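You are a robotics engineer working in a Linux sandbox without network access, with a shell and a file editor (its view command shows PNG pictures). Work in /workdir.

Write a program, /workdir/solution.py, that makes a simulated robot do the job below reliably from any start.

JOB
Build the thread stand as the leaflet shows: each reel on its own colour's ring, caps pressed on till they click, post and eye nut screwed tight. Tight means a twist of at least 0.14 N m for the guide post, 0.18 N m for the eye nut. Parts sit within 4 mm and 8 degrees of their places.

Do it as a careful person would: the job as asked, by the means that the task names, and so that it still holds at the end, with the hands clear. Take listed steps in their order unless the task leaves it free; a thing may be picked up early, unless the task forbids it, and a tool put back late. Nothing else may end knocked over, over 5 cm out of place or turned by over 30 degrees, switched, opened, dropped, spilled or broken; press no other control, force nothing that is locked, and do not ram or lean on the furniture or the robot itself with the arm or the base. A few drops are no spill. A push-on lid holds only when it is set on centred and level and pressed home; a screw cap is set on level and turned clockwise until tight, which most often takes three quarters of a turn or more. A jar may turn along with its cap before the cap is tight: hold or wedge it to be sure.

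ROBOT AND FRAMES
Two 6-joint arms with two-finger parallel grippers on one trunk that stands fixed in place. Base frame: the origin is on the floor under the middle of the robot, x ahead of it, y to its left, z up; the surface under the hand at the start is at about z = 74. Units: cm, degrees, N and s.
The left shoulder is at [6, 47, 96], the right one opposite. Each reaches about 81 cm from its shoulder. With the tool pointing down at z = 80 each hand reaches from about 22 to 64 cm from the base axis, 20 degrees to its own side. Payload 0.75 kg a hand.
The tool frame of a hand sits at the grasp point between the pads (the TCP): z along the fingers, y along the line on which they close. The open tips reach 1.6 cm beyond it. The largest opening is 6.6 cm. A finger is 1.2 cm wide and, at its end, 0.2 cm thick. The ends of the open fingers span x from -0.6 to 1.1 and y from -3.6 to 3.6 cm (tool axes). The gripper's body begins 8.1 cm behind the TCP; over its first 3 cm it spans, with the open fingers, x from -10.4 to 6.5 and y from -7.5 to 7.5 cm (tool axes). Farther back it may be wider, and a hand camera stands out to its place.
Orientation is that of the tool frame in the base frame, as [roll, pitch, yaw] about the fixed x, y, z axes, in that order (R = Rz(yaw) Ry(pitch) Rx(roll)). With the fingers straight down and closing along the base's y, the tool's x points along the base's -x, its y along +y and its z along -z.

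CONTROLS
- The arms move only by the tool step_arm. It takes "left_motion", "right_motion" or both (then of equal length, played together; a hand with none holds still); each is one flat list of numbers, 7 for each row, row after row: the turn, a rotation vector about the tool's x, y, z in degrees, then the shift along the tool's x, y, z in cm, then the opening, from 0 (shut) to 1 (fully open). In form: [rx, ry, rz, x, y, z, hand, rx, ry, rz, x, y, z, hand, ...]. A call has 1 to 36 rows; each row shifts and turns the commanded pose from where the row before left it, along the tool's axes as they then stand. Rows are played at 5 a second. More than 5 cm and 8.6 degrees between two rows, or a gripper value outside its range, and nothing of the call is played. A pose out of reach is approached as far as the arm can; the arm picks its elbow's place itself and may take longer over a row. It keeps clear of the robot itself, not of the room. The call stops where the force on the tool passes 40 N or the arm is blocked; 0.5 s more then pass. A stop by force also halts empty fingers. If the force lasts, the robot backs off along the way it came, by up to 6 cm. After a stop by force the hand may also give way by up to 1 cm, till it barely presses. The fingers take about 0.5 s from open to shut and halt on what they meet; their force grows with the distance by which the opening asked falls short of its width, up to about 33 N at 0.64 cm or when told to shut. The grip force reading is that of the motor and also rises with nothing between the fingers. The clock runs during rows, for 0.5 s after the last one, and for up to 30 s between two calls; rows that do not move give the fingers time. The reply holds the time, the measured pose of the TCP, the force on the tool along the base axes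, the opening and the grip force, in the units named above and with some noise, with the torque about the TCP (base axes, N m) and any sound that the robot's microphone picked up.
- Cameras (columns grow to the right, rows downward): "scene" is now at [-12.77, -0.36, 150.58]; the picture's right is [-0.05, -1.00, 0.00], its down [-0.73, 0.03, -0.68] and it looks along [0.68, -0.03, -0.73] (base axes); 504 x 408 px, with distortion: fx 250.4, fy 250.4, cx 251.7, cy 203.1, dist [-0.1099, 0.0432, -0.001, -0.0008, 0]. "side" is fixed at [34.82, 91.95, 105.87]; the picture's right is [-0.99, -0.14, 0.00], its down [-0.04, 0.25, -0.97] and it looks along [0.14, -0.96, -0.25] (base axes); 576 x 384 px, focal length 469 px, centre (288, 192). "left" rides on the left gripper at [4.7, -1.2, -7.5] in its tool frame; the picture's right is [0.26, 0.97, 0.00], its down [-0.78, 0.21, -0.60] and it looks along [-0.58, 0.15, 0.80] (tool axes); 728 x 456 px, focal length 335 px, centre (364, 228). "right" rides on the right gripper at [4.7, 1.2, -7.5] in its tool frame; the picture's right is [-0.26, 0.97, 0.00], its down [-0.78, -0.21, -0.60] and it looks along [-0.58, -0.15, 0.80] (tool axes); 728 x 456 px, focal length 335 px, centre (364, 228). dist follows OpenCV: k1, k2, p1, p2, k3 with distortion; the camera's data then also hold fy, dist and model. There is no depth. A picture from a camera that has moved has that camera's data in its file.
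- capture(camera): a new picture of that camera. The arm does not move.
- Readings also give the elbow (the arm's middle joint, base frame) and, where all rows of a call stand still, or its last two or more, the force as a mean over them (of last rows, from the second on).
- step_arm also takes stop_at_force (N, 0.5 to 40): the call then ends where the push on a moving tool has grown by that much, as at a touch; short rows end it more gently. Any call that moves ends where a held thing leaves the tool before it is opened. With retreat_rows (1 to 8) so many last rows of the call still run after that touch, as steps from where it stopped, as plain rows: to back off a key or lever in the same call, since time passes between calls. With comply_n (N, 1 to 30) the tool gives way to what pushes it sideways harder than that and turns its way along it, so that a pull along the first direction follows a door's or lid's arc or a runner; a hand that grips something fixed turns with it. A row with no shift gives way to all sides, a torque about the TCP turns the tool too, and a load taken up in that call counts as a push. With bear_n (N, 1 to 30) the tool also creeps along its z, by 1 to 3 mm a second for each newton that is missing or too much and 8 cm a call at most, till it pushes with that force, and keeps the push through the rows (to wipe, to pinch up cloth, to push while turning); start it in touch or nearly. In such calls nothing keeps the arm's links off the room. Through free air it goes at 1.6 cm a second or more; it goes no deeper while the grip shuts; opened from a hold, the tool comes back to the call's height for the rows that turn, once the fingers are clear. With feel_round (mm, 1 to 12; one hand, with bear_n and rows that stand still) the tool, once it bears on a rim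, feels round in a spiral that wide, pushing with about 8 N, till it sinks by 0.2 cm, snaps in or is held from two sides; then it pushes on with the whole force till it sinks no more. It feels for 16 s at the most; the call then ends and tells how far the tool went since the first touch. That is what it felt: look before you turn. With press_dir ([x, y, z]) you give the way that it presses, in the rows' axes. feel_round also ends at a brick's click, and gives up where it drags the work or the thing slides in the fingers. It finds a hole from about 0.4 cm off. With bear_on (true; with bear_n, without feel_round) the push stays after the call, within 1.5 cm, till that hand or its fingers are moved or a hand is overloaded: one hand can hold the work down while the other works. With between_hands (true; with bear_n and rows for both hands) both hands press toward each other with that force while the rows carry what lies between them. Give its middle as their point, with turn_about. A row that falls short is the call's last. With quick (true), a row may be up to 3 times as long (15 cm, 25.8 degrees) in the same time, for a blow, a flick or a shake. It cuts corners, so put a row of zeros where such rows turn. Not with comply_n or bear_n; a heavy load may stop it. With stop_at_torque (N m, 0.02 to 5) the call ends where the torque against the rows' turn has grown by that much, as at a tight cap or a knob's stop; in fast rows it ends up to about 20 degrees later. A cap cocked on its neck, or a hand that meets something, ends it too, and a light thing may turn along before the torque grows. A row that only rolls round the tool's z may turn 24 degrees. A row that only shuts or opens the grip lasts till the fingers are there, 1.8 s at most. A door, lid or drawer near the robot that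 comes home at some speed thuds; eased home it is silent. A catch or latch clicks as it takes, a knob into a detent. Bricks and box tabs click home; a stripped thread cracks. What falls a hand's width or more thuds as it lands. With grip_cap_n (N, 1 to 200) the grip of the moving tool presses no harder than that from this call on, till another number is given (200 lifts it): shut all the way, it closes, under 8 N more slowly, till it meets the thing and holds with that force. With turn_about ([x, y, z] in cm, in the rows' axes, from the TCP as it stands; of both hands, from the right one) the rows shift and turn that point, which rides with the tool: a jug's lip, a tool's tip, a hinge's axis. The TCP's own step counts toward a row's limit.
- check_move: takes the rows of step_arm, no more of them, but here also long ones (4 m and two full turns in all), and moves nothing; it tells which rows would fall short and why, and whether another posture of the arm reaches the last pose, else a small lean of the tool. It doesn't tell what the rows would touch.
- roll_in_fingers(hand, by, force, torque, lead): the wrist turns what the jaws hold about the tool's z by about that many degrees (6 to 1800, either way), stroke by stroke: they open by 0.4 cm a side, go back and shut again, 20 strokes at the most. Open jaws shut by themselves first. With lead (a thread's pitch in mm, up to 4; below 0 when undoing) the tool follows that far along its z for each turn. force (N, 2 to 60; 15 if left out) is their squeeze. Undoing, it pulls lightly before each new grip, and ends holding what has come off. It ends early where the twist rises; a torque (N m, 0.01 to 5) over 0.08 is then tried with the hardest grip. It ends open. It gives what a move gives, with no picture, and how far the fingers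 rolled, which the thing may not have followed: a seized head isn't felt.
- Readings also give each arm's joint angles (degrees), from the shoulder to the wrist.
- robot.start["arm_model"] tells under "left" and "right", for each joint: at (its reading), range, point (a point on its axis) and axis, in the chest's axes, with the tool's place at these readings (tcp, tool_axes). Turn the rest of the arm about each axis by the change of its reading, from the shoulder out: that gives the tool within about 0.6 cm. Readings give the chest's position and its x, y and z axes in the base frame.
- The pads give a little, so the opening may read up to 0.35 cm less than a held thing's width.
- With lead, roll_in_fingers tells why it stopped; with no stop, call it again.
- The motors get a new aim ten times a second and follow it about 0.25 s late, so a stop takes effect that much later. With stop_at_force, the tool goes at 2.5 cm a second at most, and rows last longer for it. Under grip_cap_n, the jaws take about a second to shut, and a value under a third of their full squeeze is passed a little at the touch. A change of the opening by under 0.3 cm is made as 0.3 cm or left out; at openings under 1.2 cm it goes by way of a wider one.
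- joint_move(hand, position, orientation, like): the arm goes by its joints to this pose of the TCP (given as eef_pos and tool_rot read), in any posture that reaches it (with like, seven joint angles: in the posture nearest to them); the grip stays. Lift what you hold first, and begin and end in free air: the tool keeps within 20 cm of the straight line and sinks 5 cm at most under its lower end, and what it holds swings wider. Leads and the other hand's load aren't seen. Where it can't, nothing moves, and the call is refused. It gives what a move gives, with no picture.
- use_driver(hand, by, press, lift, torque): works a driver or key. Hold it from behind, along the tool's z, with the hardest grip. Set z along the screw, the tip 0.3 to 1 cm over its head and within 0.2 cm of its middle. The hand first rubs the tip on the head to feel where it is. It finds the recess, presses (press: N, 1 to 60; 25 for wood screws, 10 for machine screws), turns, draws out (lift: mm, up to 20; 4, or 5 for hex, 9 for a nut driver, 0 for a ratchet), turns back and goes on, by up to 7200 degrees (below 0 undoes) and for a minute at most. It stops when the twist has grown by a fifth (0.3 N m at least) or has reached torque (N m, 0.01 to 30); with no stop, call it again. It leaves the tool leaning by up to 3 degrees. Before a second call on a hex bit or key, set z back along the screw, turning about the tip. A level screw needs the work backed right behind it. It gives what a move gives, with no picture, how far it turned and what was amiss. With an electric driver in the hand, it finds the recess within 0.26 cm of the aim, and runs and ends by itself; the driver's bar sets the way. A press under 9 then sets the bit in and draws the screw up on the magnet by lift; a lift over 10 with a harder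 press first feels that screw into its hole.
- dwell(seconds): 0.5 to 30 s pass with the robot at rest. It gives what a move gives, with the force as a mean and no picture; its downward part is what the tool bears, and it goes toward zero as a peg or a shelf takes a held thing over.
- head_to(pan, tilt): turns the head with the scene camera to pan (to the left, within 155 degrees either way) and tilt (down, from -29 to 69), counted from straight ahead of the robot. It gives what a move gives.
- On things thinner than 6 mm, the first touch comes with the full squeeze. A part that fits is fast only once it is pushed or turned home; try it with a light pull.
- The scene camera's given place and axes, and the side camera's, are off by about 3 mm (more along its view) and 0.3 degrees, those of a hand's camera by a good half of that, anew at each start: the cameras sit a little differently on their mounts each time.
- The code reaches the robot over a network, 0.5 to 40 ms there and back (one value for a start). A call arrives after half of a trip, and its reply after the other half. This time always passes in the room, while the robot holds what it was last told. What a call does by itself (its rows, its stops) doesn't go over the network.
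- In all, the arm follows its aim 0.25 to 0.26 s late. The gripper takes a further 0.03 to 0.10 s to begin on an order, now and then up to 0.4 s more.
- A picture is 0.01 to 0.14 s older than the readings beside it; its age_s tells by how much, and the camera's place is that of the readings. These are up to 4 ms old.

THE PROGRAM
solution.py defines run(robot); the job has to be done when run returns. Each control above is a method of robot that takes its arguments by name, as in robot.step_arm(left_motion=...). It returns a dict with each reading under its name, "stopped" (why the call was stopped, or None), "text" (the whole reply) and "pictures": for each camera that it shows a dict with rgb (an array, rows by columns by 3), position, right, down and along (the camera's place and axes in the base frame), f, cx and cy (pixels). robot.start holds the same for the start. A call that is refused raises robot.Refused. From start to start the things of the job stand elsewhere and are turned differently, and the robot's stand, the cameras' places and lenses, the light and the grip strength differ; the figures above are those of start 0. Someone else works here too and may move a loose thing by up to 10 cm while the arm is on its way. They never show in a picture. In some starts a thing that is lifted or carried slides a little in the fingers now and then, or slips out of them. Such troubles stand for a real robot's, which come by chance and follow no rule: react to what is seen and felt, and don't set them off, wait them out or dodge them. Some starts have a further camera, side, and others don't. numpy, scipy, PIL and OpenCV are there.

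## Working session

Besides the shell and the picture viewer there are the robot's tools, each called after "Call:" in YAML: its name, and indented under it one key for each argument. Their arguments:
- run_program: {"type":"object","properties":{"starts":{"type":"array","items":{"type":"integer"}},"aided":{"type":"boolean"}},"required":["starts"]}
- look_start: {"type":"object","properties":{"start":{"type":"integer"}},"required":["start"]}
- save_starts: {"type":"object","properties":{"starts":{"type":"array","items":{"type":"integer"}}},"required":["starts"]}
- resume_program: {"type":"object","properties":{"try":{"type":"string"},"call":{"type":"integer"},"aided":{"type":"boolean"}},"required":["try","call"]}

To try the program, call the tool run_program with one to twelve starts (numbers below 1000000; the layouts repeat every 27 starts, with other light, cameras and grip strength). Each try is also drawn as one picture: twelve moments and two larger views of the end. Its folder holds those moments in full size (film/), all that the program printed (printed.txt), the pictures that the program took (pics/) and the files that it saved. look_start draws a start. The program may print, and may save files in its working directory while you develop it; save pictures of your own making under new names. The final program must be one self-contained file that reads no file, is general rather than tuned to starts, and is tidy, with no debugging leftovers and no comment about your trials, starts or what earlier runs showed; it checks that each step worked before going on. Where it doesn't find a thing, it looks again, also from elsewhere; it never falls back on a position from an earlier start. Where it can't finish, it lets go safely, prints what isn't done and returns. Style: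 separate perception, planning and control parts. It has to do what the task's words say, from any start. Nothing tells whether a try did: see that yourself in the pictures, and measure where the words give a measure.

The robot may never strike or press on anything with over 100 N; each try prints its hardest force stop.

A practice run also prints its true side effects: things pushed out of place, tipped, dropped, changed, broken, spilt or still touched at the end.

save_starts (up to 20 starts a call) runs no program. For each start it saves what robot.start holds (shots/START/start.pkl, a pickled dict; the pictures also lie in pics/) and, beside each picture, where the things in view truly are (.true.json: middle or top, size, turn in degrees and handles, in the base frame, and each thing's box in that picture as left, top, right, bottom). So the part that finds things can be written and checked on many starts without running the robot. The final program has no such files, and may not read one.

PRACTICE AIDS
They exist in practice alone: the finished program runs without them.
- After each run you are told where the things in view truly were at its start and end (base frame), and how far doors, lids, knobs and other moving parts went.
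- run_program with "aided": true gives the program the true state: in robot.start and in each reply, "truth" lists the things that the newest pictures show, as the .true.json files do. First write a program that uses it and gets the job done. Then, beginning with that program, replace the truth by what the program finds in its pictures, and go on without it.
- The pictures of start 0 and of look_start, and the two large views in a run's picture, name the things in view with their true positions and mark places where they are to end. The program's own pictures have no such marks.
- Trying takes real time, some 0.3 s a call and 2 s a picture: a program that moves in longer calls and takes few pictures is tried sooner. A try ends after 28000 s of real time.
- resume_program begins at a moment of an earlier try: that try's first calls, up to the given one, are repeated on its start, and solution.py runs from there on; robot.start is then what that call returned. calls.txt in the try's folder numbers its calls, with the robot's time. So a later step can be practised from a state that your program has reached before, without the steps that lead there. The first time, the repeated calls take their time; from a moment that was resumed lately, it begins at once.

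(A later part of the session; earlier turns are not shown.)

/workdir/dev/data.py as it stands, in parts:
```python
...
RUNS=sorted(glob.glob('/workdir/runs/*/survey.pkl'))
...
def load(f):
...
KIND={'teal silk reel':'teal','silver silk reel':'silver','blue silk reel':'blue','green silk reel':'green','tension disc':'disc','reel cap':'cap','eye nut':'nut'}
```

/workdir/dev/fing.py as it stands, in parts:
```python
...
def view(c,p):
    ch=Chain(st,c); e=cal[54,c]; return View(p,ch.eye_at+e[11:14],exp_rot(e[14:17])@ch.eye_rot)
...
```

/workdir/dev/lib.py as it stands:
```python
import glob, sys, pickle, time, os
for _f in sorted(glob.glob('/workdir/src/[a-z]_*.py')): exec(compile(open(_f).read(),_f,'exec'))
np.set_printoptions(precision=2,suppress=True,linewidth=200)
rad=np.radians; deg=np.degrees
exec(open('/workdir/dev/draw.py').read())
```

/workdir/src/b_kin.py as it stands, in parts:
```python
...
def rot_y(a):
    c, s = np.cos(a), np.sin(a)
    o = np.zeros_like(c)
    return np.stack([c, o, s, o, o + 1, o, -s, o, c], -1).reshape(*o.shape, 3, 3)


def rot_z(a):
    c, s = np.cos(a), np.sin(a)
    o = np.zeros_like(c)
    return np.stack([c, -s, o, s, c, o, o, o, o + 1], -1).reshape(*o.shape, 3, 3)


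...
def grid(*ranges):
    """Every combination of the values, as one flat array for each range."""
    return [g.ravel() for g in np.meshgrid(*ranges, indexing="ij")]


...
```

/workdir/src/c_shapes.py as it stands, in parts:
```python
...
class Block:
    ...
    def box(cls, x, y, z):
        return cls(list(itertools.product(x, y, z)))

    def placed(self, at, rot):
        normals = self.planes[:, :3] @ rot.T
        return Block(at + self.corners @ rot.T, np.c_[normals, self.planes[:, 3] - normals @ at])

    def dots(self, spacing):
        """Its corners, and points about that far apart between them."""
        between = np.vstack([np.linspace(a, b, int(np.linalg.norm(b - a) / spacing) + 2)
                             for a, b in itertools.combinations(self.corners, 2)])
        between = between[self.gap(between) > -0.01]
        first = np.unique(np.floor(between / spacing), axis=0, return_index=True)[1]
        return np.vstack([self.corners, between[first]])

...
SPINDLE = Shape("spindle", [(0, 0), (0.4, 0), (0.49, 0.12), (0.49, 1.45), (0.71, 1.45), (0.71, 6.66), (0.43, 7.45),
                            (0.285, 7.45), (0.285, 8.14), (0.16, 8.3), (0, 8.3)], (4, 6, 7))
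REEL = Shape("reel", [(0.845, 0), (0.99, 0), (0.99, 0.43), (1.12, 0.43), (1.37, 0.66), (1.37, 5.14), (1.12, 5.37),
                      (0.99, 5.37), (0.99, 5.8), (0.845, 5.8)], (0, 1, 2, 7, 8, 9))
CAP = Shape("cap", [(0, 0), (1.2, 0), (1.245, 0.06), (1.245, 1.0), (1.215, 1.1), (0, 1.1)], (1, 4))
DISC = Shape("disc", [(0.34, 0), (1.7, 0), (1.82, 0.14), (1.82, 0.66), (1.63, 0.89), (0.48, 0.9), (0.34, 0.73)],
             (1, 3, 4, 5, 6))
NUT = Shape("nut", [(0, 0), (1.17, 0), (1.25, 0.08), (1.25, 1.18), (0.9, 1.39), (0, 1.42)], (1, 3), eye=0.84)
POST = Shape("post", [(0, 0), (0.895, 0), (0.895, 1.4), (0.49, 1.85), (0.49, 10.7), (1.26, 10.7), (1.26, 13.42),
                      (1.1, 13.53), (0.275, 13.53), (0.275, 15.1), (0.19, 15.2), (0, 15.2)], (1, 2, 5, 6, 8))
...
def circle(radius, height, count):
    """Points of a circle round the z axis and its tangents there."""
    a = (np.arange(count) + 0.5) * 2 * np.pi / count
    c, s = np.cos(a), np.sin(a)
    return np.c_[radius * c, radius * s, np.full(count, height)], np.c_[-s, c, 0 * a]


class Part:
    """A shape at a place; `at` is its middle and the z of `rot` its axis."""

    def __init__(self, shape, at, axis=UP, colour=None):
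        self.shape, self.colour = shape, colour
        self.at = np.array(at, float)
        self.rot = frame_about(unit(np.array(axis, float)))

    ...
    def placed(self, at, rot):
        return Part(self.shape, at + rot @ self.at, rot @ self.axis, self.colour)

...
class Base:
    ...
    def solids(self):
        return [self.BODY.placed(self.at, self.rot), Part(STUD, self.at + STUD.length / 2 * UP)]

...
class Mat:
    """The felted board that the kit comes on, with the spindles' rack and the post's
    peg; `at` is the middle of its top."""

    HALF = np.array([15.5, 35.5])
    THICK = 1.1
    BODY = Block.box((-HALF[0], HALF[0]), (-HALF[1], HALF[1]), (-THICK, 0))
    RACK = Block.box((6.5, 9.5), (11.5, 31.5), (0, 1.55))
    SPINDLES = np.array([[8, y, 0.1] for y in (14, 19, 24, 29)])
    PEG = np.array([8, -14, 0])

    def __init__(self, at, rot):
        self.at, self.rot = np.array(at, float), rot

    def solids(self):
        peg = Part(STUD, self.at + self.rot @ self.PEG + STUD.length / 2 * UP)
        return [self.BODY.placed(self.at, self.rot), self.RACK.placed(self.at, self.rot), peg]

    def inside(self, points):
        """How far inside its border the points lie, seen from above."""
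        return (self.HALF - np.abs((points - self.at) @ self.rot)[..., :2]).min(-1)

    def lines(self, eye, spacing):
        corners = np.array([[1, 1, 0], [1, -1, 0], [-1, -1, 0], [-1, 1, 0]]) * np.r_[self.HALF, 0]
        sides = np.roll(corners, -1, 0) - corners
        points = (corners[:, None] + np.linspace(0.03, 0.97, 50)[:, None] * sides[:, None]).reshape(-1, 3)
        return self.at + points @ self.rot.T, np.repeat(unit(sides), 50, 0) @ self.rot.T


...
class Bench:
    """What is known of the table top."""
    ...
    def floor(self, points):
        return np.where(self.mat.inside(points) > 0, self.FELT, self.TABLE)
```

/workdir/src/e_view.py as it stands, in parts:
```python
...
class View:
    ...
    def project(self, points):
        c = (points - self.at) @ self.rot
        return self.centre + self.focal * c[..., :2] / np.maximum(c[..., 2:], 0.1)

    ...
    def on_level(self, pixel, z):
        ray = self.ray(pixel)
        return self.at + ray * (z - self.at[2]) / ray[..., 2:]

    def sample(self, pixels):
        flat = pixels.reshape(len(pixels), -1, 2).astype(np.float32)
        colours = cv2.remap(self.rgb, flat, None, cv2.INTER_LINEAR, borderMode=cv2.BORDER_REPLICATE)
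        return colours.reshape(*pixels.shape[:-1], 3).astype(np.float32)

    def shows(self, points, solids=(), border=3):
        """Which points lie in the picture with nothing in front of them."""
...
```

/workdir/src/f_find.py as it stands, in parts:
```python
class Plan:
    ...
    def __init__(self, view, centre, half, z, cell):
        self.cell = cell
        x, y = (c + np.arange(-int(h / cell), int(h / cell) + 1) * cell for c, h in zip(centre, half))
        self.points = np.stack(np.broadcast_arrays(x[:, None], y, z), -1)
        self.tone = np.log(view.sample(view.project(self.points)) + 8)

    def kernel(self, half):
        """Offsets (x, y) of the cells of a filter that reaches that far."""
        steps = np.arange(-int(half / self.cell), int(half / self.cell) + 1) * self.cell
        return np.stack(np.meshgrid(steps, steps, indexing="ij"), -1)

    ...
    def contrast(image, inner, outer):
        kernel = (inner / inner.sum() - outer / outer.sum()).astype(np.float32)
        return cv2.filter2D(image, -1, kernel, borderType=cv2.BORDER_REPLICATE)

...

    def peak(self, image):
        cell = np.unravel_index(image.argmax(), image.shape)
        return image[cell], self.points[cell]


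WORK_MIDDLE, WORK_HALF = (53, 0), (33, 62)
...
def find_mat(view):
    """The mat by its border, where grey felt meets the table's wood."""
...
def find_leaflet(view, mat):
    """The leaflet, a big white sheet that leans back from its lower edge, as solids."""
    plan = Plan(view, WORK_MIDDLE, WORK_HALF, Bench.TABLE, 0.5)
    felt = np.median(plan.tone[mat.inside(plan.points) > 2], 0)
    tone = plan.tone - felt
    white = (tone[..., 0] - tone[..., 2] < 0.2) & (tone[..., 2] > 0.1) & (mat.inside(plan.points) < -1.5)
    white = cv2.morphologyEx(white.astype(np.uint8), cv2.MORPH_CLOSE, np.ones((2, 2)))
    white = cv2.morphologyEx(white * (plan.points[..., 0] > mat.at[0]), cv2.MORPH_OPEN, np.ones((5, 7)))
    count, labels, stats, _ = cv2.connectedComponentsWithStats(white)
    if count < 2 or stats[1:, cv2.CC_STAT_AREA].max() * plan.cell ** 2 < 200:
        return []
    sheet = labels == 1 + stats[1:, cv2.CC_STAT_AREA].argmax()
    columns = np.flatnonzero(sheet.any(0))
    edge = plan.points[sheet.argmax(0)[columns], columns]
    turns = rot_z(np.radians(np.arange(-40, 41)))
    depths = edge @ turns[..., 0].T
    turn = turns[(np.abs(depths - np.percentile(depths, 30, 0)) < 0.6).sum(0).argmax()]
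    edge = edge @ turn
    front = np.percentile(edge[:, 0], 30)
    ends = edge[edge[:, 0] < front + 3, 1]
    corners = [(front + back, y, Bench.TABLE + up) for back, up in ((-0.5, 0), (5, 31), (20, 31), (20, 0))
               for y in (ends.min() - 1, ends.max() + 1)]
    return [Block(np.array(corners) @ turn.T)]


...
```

View /workdir/view/m.png

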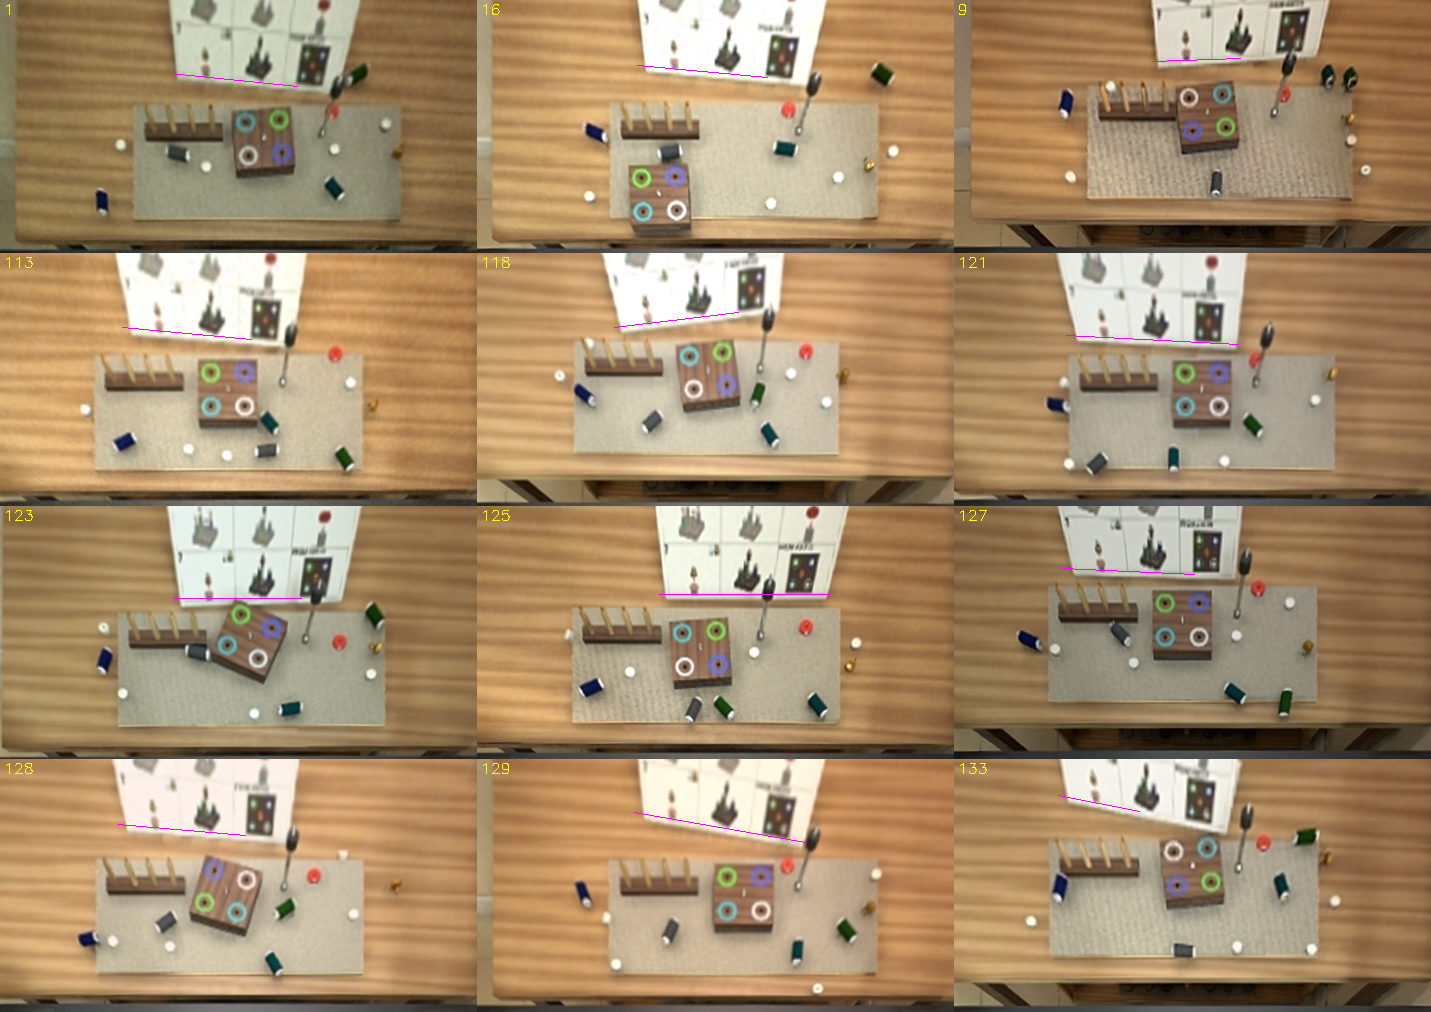

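```bash
cd /workdir; cat > dev/t4.py <<'E'
exec(open('/workdir/dev/data.py').read())
S={}; MM=[]
for f in RUNS:
    w=load(f); m=find_mat(w.views[0]); sp=[t for t in w.truth if t['name']=='guide post'][0]['at']
    m.rot=w.base0.rot@rot_z(-rad([t for t in w.truth if 'base' in t['name']][0]['yaw']+90)); m.rot=rot_z(0.); m.at=np.r_[sp[:2],75.1]-Mat.PEG
    B=Bench(m,w.base0,[]); sol=B.solids()+[Part(POST,sp)]+[Part(SPINDLE,t['at']) for t in w.truth if t['name']=='spindle']
    g=np.c_[*grid(np.arange(24,66,1.),np.arange(-55,55,1.))]; g=np.c_[g,B.floor(np.c_[g,g[:,0]])+0.1]
    g=g[np.min([np.linalg.norm(g[:,:2]-t['at'][:2],axis=1) for t in w.truth],0)>4]
    for v in w.views:
        if v.tag=='cal': continue
        ok=v.shows(g,sol)&(np.linalg.norm(g-v.at,axis=1)<(45 if v.tag!='scene' else 200)); tone=np.log(v.sample(v.project(g)[:,None])[:,0]+8)
        fe=tone[ok&(m.inside(g)>1.5)]; wo=tone[ok&(m.inside(g)<-2)&(g[:,0]>m.at[0]-18)]
        if len(fe)<20: continue
        felt=np.median(fe,0); k='S' if v.tag=='scene' else 'H'
        F=lambda t:np.c_[t.mean(-1),t[...,0]-t[...,1],t[...,2]-t[...,1]]
        S.setdefault(k+' feltabs',[]).append(F(felt[None])); S.setdefault(k+' felt',[]).append(F(fe[::10]-felt)); S.setdefault(k+' wood',[]).append(F(wo[::10]-felt))
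        for t in w.truth:
            if t['name'] in KIND and np.linalg.norm(t['at']-v.at)<(35 if k=='H' else 200):
                c=t['at']+UP*(0.5 if t['name'] in('reel cap','tension disc') else 0)+circle(0.6 if 'disc' not in t['name'] else 1.1,0,8)[0]
                if v.shows(c,sol).all(): S.setdefault(k+' '+KIND[t['name']],[]).append(F(np.median(np.log(v.sample(v.project(c)[:,None])[:,0]+8),0)[None]-felt))
    # mat border offsets
    o=[]
    for side in range(4):
        class L:
            at=m.at
            def lines(s,e,sp): p,t=m.lines(e,sp); return p[side*50:side*50+50],t[side*50:side*50+50]
        n=[V(1,0,0),V(0,-1,0),V(-1,0,0),V(0,1,0)][side]; h=np.zeros(41)
        for v in w.views[1:-1]:
            P=L().lines(0,0)[0]; P=P[v.shows(P,sol[2:])&(np.linalg.norm(P-v.at,axis=1)<45)]
            if len(P): t=np.log(v.sample(v.project(P[:,None]+np.linspace(-2.05,2.05,42)[:,None]*n))+8); h+=np.diff(t[...,0]-t[...,2],axis=1).sum(0)
        o.append(np.linspace(-2,2,41)[h.argmax()])
    MM.append(o)
print(np.array(MM).T)
for k in sorted(S):
    a=np.vstack(S[k]); print(k.ljust(10),len(a),*[np.percentile(a[:,i],(2,20,50,80,98)) for i in range(3)])
E
python3 dev/t4.py
```

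```text
[[ 0.2 -0.2  0.1  0.3  0.2  0.1  0.2  0.2  0.2  0.1  0.2  0.1]
 [-0.7 -0.6 -0.8 -0.4 -0.8 -0.8 -0.8 -0.8 -0.8 -0.8 -0.7 -0.7]
 [-1.7 -1.4 -1.5 -1.7 -1.6 -1.7 -1.7 -1.8 -1.8 -1.6 -1.8 -1.7]
 [-0.8 -1.  -0.7 -0.8 -0.8 -0.8 -0.5 -0.8 -0.8 -0.7 -0.9 -0.7]]
H blue     30 [-2.03 -1.93 -1.76 -1.54 -1.45] [-0.74 -0.65 -0.6  -0.54 -0.44] [1.02 1.06 1.08 1.14 1.26]
H cap      142 [0.06 0.24 0.34 0.44 0.58] [-0.09 -0.06 -0.03 -0.02  0.03] [0.   0.04 0.07 0.11 0.15]
H disc     39 [-0.6  -0.51 -0.29  0.15  0.55] [-0.04  0.23  0.79  1.    1.1 ] [-0.08 -0.03  0.04  0.12  0.15]
H felt     6264 [-1.22 -0.09 -0.    0.07  0.17] [-0.03 -0.01 -0.    0.01  0.05] [-0.07 -0.01  0.    0.01  0.04]
H feltabs  200 [4.77 5.   5.14 5.25 5.41] [-0.03  0.02  0.05  0.08  0.11] [-0.2  -0.17 -0.14 -0.11 -0.06]
H green    40 [-2.01 -1.79 -1.71 -1.59 -1.46] [-1.04 -1.   -0.96 -0.94 -0.79] [-1.33 -1.23 -1.17 -1.1  -0.89]
H nut      44 [-1.17 -0.88 -0.65 -0.38 -0.14] [0.07 0.13 0.22 0.3  0.37] [-0.93 -0.8  -0.51 -0.25 -0.1 ]
H silver   26 [-1.13 -0.98 -0.87 -0.76 -0.72] [-0.12 -0.11 -0.09 -0.07 -0.04] [0.09 0.12 0.13 0.16 0.17]
H teal     44 [-1.95 -1.82 -1.71 -1.61 -1.46] [-2.21 -2.08 -1.9  -1.75 -1.03] [0.12 0.17 0.19 0.2  0.24]
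H wood     3944 [-1.03 -0.34 -0.2  -0.07  0.17] [-0.04  0.15  0.18  0.21  0.25] [-0.3  -0.25 -0.22 -0.15  0.06]
S blue     24 [-1.77 -1.7  -1.61 -1.52 -1.38] [-0.65 -0.56 -0.5  -0.26  0.05] [0.79 1.01 1.06 1.13 1.16]
S cap      94 [0.08 0.18 0.29 0.4  0.46] [-0.08 -0.05 -0.03  0.01  0.06] [-0.07  0.03  0.07  0.11  0.15]
S disc     18 [-0.48 -0.47 -0.43 -0.35 -0.12] [0.3  0.71 0.77 0.86 0.91] [-0.15 -0.08 -0.04 -0.02  0.02]
S felt     2702 [-0.22 -0.05  0.    0.04  0.09] [-0.02 -0.01 -0.    0.01  0.05] [-0.08 -0.01  0.    0.01  0.02]
S feltabs  24 [4.97 5.03 5.17 5.27 5.3 ] [0.   0.03 0.05 0.07 0.11] [-0.18 -0.17 -0.14 -0.13 -0.1 ]
S green    24 [-2.03 -1.8  -1.59 -1.56 -1.5 ] [-1.01 -0.92 -0.88 -0.8  -0.43] [-1.36 -1.17 -1.08 -1.01 -0.96]
S nut      24 [-0.79 -0.71 -0.54 -0.34 -0.28] [0.06 0.12 0.17 0.25 0.29] [-0.71 -0.55 -0.35 -0.24 -0.11]
S silver   24 [-0.87 -0.8  -0.78 -0.74 -0.69] [-0.14 -0.11 -0.1  -0.09 -0.08] [0.11 0.12 0.13 0.15 0.17]
S teal     24 [-1.67 -1.59 -1.54 -1.48 -1.46] [-1.9  -1.72 -1.59 -1.44 -0.87] [0.02 0.17 0.18 0.19 0.22]
S wood     3636 [-0.47 -0.35 -0.24 -0.14  0.14] [-0.01  0.16  0.19  0.22  0.26] [-0.29 -0.26 -0.24 -0.21  0.05]
```

```bash
cd /workdir; python3 - <<'E'
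s=open('/workdir/src/c_shapes.py').read()
s=s.replace("HALF = np.array([15.5, 35.5])","HALF = np.array([15.0, 35.0])").replace("Block.box((6.5, 9.5), (11.5, 31.5)","Block.box((5.5, 8.5), (11.5, 31.5)").replace("[[8, y, 0.1]","[[7, y, 0.1]").replace("PEG = np.array([8, -14, 0])","PEG = np.array([7, -14, 0])")
s=s.replace("* np.r_[self.HALF, 0]","* np.r_[self.HALF - 0.25, 0]")
s=s.replace('''    def dots(self, spacing):
        """Its corners, and''','''    @functools.lru_cache(64)
    def dots(self, spacing):
        """Its corners, and''')
s=s.replace('''    def placed(self, at, rot):
        return Part(''','''    def resting(self, floor):
        """The height of its middle when it rests on a floor."""
        return floor + self.at[2] - self.dots(0.6)[:, 2].min()

    def placed(self, at, rot):
        return Part(''')
open('/workdir/src/c_shapes.py','w').write(s)
s=open('/workdir/src/f_find.py').read()
s=s.replace("""        self.cell = cell
""","""        self.view, self.cell = view, cell
""")
s=s.replace('''    def peak(self, image):''','''    def cover(self, dots):
        """The cells that a solid with these points covers."""
        eye, corner = self.view.at, self.points[0, 0]
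        dots = dots[dots[:, 2] < eye[2] - 0.5]
        mask = np.zeros(self.points.shape[:2], np.uint8)
        if len(dots):
            cells = (eye + (dots - eye) * (eye[2] - corner[2]) / (eye[2] - dots[:, 2:]) - corner)[:, 1::-1] / self.cell
            cv2.fillConvexPoly(mask, cv2.convexHull(np.round(4 * cells).astype(np.int32)), 1, shift=2)
        return mask > 0

    def peak(self, image):''')
s=s.replace("""    white = cv2.morphologyEx(white.astype(np.uint8), cv2.MORPH_CLOSE, np.ones((2, 2)))
    white = cv2.morphologyEx(white * (plan.points[..., 0] > mat.at[0]), cv2.MORPH_OPEN, np.ones((5, 7)))
""","""    white = cv2.morphologyEx((white & (plan.points[..., 0] > mat.at[0])).astype(np.uint8), cv2.MORPH_CLOSE, np.ones((3, 3)))
    white = cv2.morphologyEx(white, cv2.MORPH_OPEN, np.ones((3, 3)))
""")
s=s.replace("ends = edge[edge[:, 0] < front + 3, 1]","ends = edge[edge[:, 0] < front + 8, 1]")
open('/workdir/src/f_find.py','w').write(s)
E
cat > src/g_loose.py <<'E'


# Each loose kind: its shape, its tone against the felt (brightness, red over green and
# blue over green, all as logarithms), and how much that varies.
KINDS = {
    "green": (REEL, (-1.7, -0.95, -1.15), (0.6, 0.35, 0.4)),
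    "blue": (REEL, (-1.7, -0.55, 1.05), (0.6, 0.35, 0.35)),
    "silver": (REEL, (-1.0, -0.1, 0.12), (0.33, 0.09, 0.09)),
    "teal": (REEL, (-1.65, -1.7, 0.18), (0.6, 0.65, 0.25)),
    "cap": (CAP, (0.45, -0.03, 0.07), (0.2, 0.07, 0.09)),
    "disc": (DISC, (-0.55, 0.9, 0.0), (0.5, 0.3, 0.25)),
    "nut": (NUT, (-0.8, 0.27, -0.75), (0.6, 0.14, 0.27)),
}
WOOD_TONE = np.array([-0.22, 0.18, -0.22])
TONE_AXES = np.array([[1 / 3, 1, 0], [1 / 3, -1, -1], [1 / 3, 0, 1]])


def likely_axes(shape):
    """Ways in which a loose part may lie: flat, on its side, or leaning on the mat's edge."""
    tilts = {REEL: (90,), NUT: (72, 92, 115), CAP: (32, 90), DISC: (25,)}[shape]
    headings = np.arange(0, 180, 15) if shape is REEL else np.arange(0, 360, 30)
    tilt, heading = grid(np.radians(tilts), np.radians(headings))
    return [UP, *(rot_z(heading) @ rot_y(tilt))[..., 2]]


class Search(Plan):
    """Looks for loose parts in a region of a picture."""

    def __init__(self, view, bench, solids, centre, half, cell):
        super().__init__(view, centre, half, Bench.FELT + 1, cell)
        self.bench, self.solids = bench, solids
        pixels = view.project(self.points)
        self.seen = np.all((pixels > 2) & (pixels < np.array(view.rgb.shape[1::-1]) - 3), -1)
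        for solid in view.own + solids:
            if isinstance(solid, Part) or solid.corners[:, 2].max() > Bench.FELT + 0.5:
                self.seen &= ~self.cover(solid.dots(1.0) if isinstance(solid, Part) or solid in view.own else solid.corners)
        below = view.on_level(pixels, Bench.FELT)
        tone = self.tone @ TONE_AXES
        ground = tone - WOOD_TONE * (bench.mat.inside(below) < 0)[..., None]
        felt = np.median(ground[self.seen], 0) if self.seen.any() else np.zeros(3)
        light = np.clip(128 + 100 * (ground[..., 0] - felt[0]) * self.seen, 0, 255).astype(np.uint8)
        light = (cv2.medianBlur(light, 2 * int(4 / cell) + 1) - 128.0) / 100
        self.tone = tone - felt - light[..., None] * [1, 0, 0]
        self.ground = np.abs((ground - felt - light[..., None] * [1, 0, 0]) / [0.3, 0.1, 0.12]).max(-1) < 1

    def paint(self, kind):
        _, tone, spread = KINDS[kind]
        off = (self.tone - tone) / spread
        if kind == "cap":
            off[..., 0] = np.minimum(off[..., 0], 0)
        return (np.exp(-0.5 * np.square(np.square(off).sum(-1) / 2.2)) * self.seen).astype(np.float32)

    def spots(self, kind, most=6):
        """Places with the kind's colour and bare ground round them, the likeliest first."""
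        radius = KINDS[kind][0].radius
        r = np.linalg.norm(self.kernel(4.5), axis=-1)
        paint = self.paint(kind)
        score = self.contrast(paint, r < 0.85 * radius, (r > 3.3) & (r < 4.5))
        bare = cv2.blur((self.ground | ~self.seen).astype(np.float32), r.shape)
        score *= np.clip(bare / 0.6, 0, 1) ** 2
        spots = []
        while len(spots) < most and score.max() > 0.12:
            value, at = self.peak(score)
            apart = np.linalg.norm(self.points - at, axis=-1)
            blob = paint * (apart < (3.5 if KINDS[kind][0] is REEL else radius + 0.7))
            spots.append((value, np.tensordot(blob, self.points, 2) / blob.sum()))
            score[apart < 2.2 * radius] = 0
        return spots

    def match(self, part):
        """How well a part's outline agrees with the patch of its colour."""
        paint = self.paint(part.kind)
        inside = self.cover(part.dots(0.4)) & self.seen
        near = cv2.dilate(inside.astype(np.uint8), np.ones((int(2.5 / self.cell),) * 2)) > 0
        return paint[inside].sum() / (inside.sum() + 1), paint[inside].sum() / (paint[near].sum() + 1)

    def identify(self, kind, spot):
        """The part that best explains a spot, and how well, from 0 to 1."""
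        shape = KINDS[kind][0]
        pixel, tried = self.view.project(spot), []
        for axis in likely_axes(shape):
            part = Part(shape, spot, axis, kind)
            part.at = self.view.on_level(pixel, part.resting(self.bench.floor(spot)))
            part.at += (0.7 if shape is NUT else 0) * part.axis
            tried.append(Fit(part, [self.view], self.solids, [0.5, 0.5, 0.3, 0.15, 0.15, 0.15], (9, 5)))
        best = (0, None)
        for rough in sorted(tried, key=lambda fit: -fit.support)[:5]:
            fit = Fit(rough.thing, [self.view], self.solids, [0.5, 0.5, 0.4, 0.2, 0.2, 0.2], (5, 3, 2))
            filled, explained = self.match(fit.thing)
            score = fit.support * min(1, filled / 0.3) * explained * min(1, fit.count / 40)
            best = max(best, (score, fit.thing), key=lambda entry: entry[0])
        return best
E
sed -i 's/colour=None/kind=None/; s/self.shape, self.colour = shape, colour/self.shape, self.kind = shape, kind/; s/rot @ self.axis, self.colour)/rot @ self.axis, self.kind)/' src/c_shapes.py
cat >> dev/data.py <<'E'
def bench_of(w):
    v=w.views[0]; m=find_mat(v); l=find_leaflet(v,m); sp=[t for t in w.truth if t['name']=='guide post'][0]['at']
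    Fit(m,w.views[1:-1],w.base0.solids(),[.7,.7,.01,.001,.001,.02],(12,8,5,3)); w.materr=(m.at+m.rot@Mat.PEG-sp)[:2]
    B=Bench(m,w.base0,l); B.parts=[Part(POST,sp)]+[Part(SPINDLE,t['at']) for t in w.truth if t['name']=='spindle']; w.bench=B; return B
E
cat > dev/t5.py <<'E'
exec(open('/workdir/dev/data.py').read())
for f in RUNS:
    w=load(f); B=bench_of(w); t0=time.time(); S=Search(w.views[0],B,B.solids(),WORK_MIDDLE,WORK_HALF,0.3); o=[]
    for k in KINDS:
        T=[t['at'] for t in w.truth if KIND.get(t['name'])==k]; sp=S.spots(k)
        o.append(k[:3]+':'+' '.join(('%.2f'%v)[1:]+('' if min([np.linalg.norm((a-t)[:2]) for t in T]+[9])<2 else '!') for v,a in sp))
    print(w.name,w.materr,round(time.time()-t0,1),' | '.join(o))
E
python3 dev/t5.py
```

```text
1 [0.02 0.01] 0.1 gre:.86 | blu:.92 | sil:.86 .15! | tea:.94 | cap:.96 .95 .95 .94 .57! .43! | dis:.42 | nut:.80 .29! .28! .27 .27! .26!
16 [-0.38 -0.2 ] 0.2 gre:.91 | blu:.92 | sil:.89 .24 .24 .15! | tea:.99 | cap:.92 .84 .79 .68 .35! .35! | dis:.92 | nut:.41 .35! .33! .29! .29! .29!
9 [-0.08  0.07] 0.1 gre:.46 | blu:.94 | sil:.85 .26 .19! | tea:.55 | cap:.98 .97 .95 .91 .46! .22! | dis:.41 | nut:.73! .69! .64 .59! .54! .49!
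113 [0.   0.01] 0.1 gre:.97 .19 | blu:.99 | sil:.81 .20! | tea:.92 | cap:.79 .72 .57 .49 .40! .36! | dis:.91 | nut:.79 .29! .29! .28! .26! .25!
118 [-0.11 -0.03] 0.1 gre:.86 | blu:.92 | sil:.92 .40 .17! .14! | tea:.95 | cap:.87 .85 .85 .66 .58! .48! | dis:.89 | nut:.88 .68! .67! .61! .60! .55!
121 [0.05 0.01] 0.1 gre:.95 | blu:.89 | sil:.91 .37 | tea:.92 | cap:.98 .96 .95 .78 .51! .31! | dis:.45 | nut:.42 .38! .36! .35! .33! .33!
123 [-0.01  0.  ] 0.2 gre:.99 | blu:.94 | sil:.84 .35 .13! .13 | tea:.99 .18 | cap:.98 .98 .92! .88 .41! .35! | dis:.95 | nut:.44 .24! .23! .20! .17! .17!
125 [-0.07 -0.03] 0.1 gre:.99 | blu:.99 | sil:.76 .37 .16! | tea:.00 | cap:.00 .79 .76 .61 .40! .35! | dis:.93 | nut:.63 .25! .25! .22! .21! .21!
127 [ 0.04 -0.  ] 0.1 gre:.99 .42 | blu:.98 .18 | sil:.91 .35 | tea:.99 | cap:.97 .95 .95 .93 .52! .39! | dis:.92 | nut:.90 .58! .54! .53! .46! .45!
128 [-0.1   0.01] 0.1 gre:.94 | blu:.97 | sil:.92 .22 | tea:.94 | cap:.92 .87 .87 .37 .35! .31! | dis:.90 | nut:.68 .38! .37! .37! .31! .31!
129 [-0.02 -0.1 ] 0.1 gre:.97 | blu:.70 | sil:.94 .20 | tea:.88 | cap:.96 .87 .75 .74 .34! .30! | dis:.87 | nut:.91 .40! .38! .36! .36! .34!
133 [-0.04  0.  ] 0.1 gre:.99 .22 | blu:.99 .19 | sil:.90 .45 .14! | tea:.98 | cap:.98 .94 .91 .85 .63! .38! | dis:.89 | nut:.61! .59 .58! .48! .47! .45!
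```

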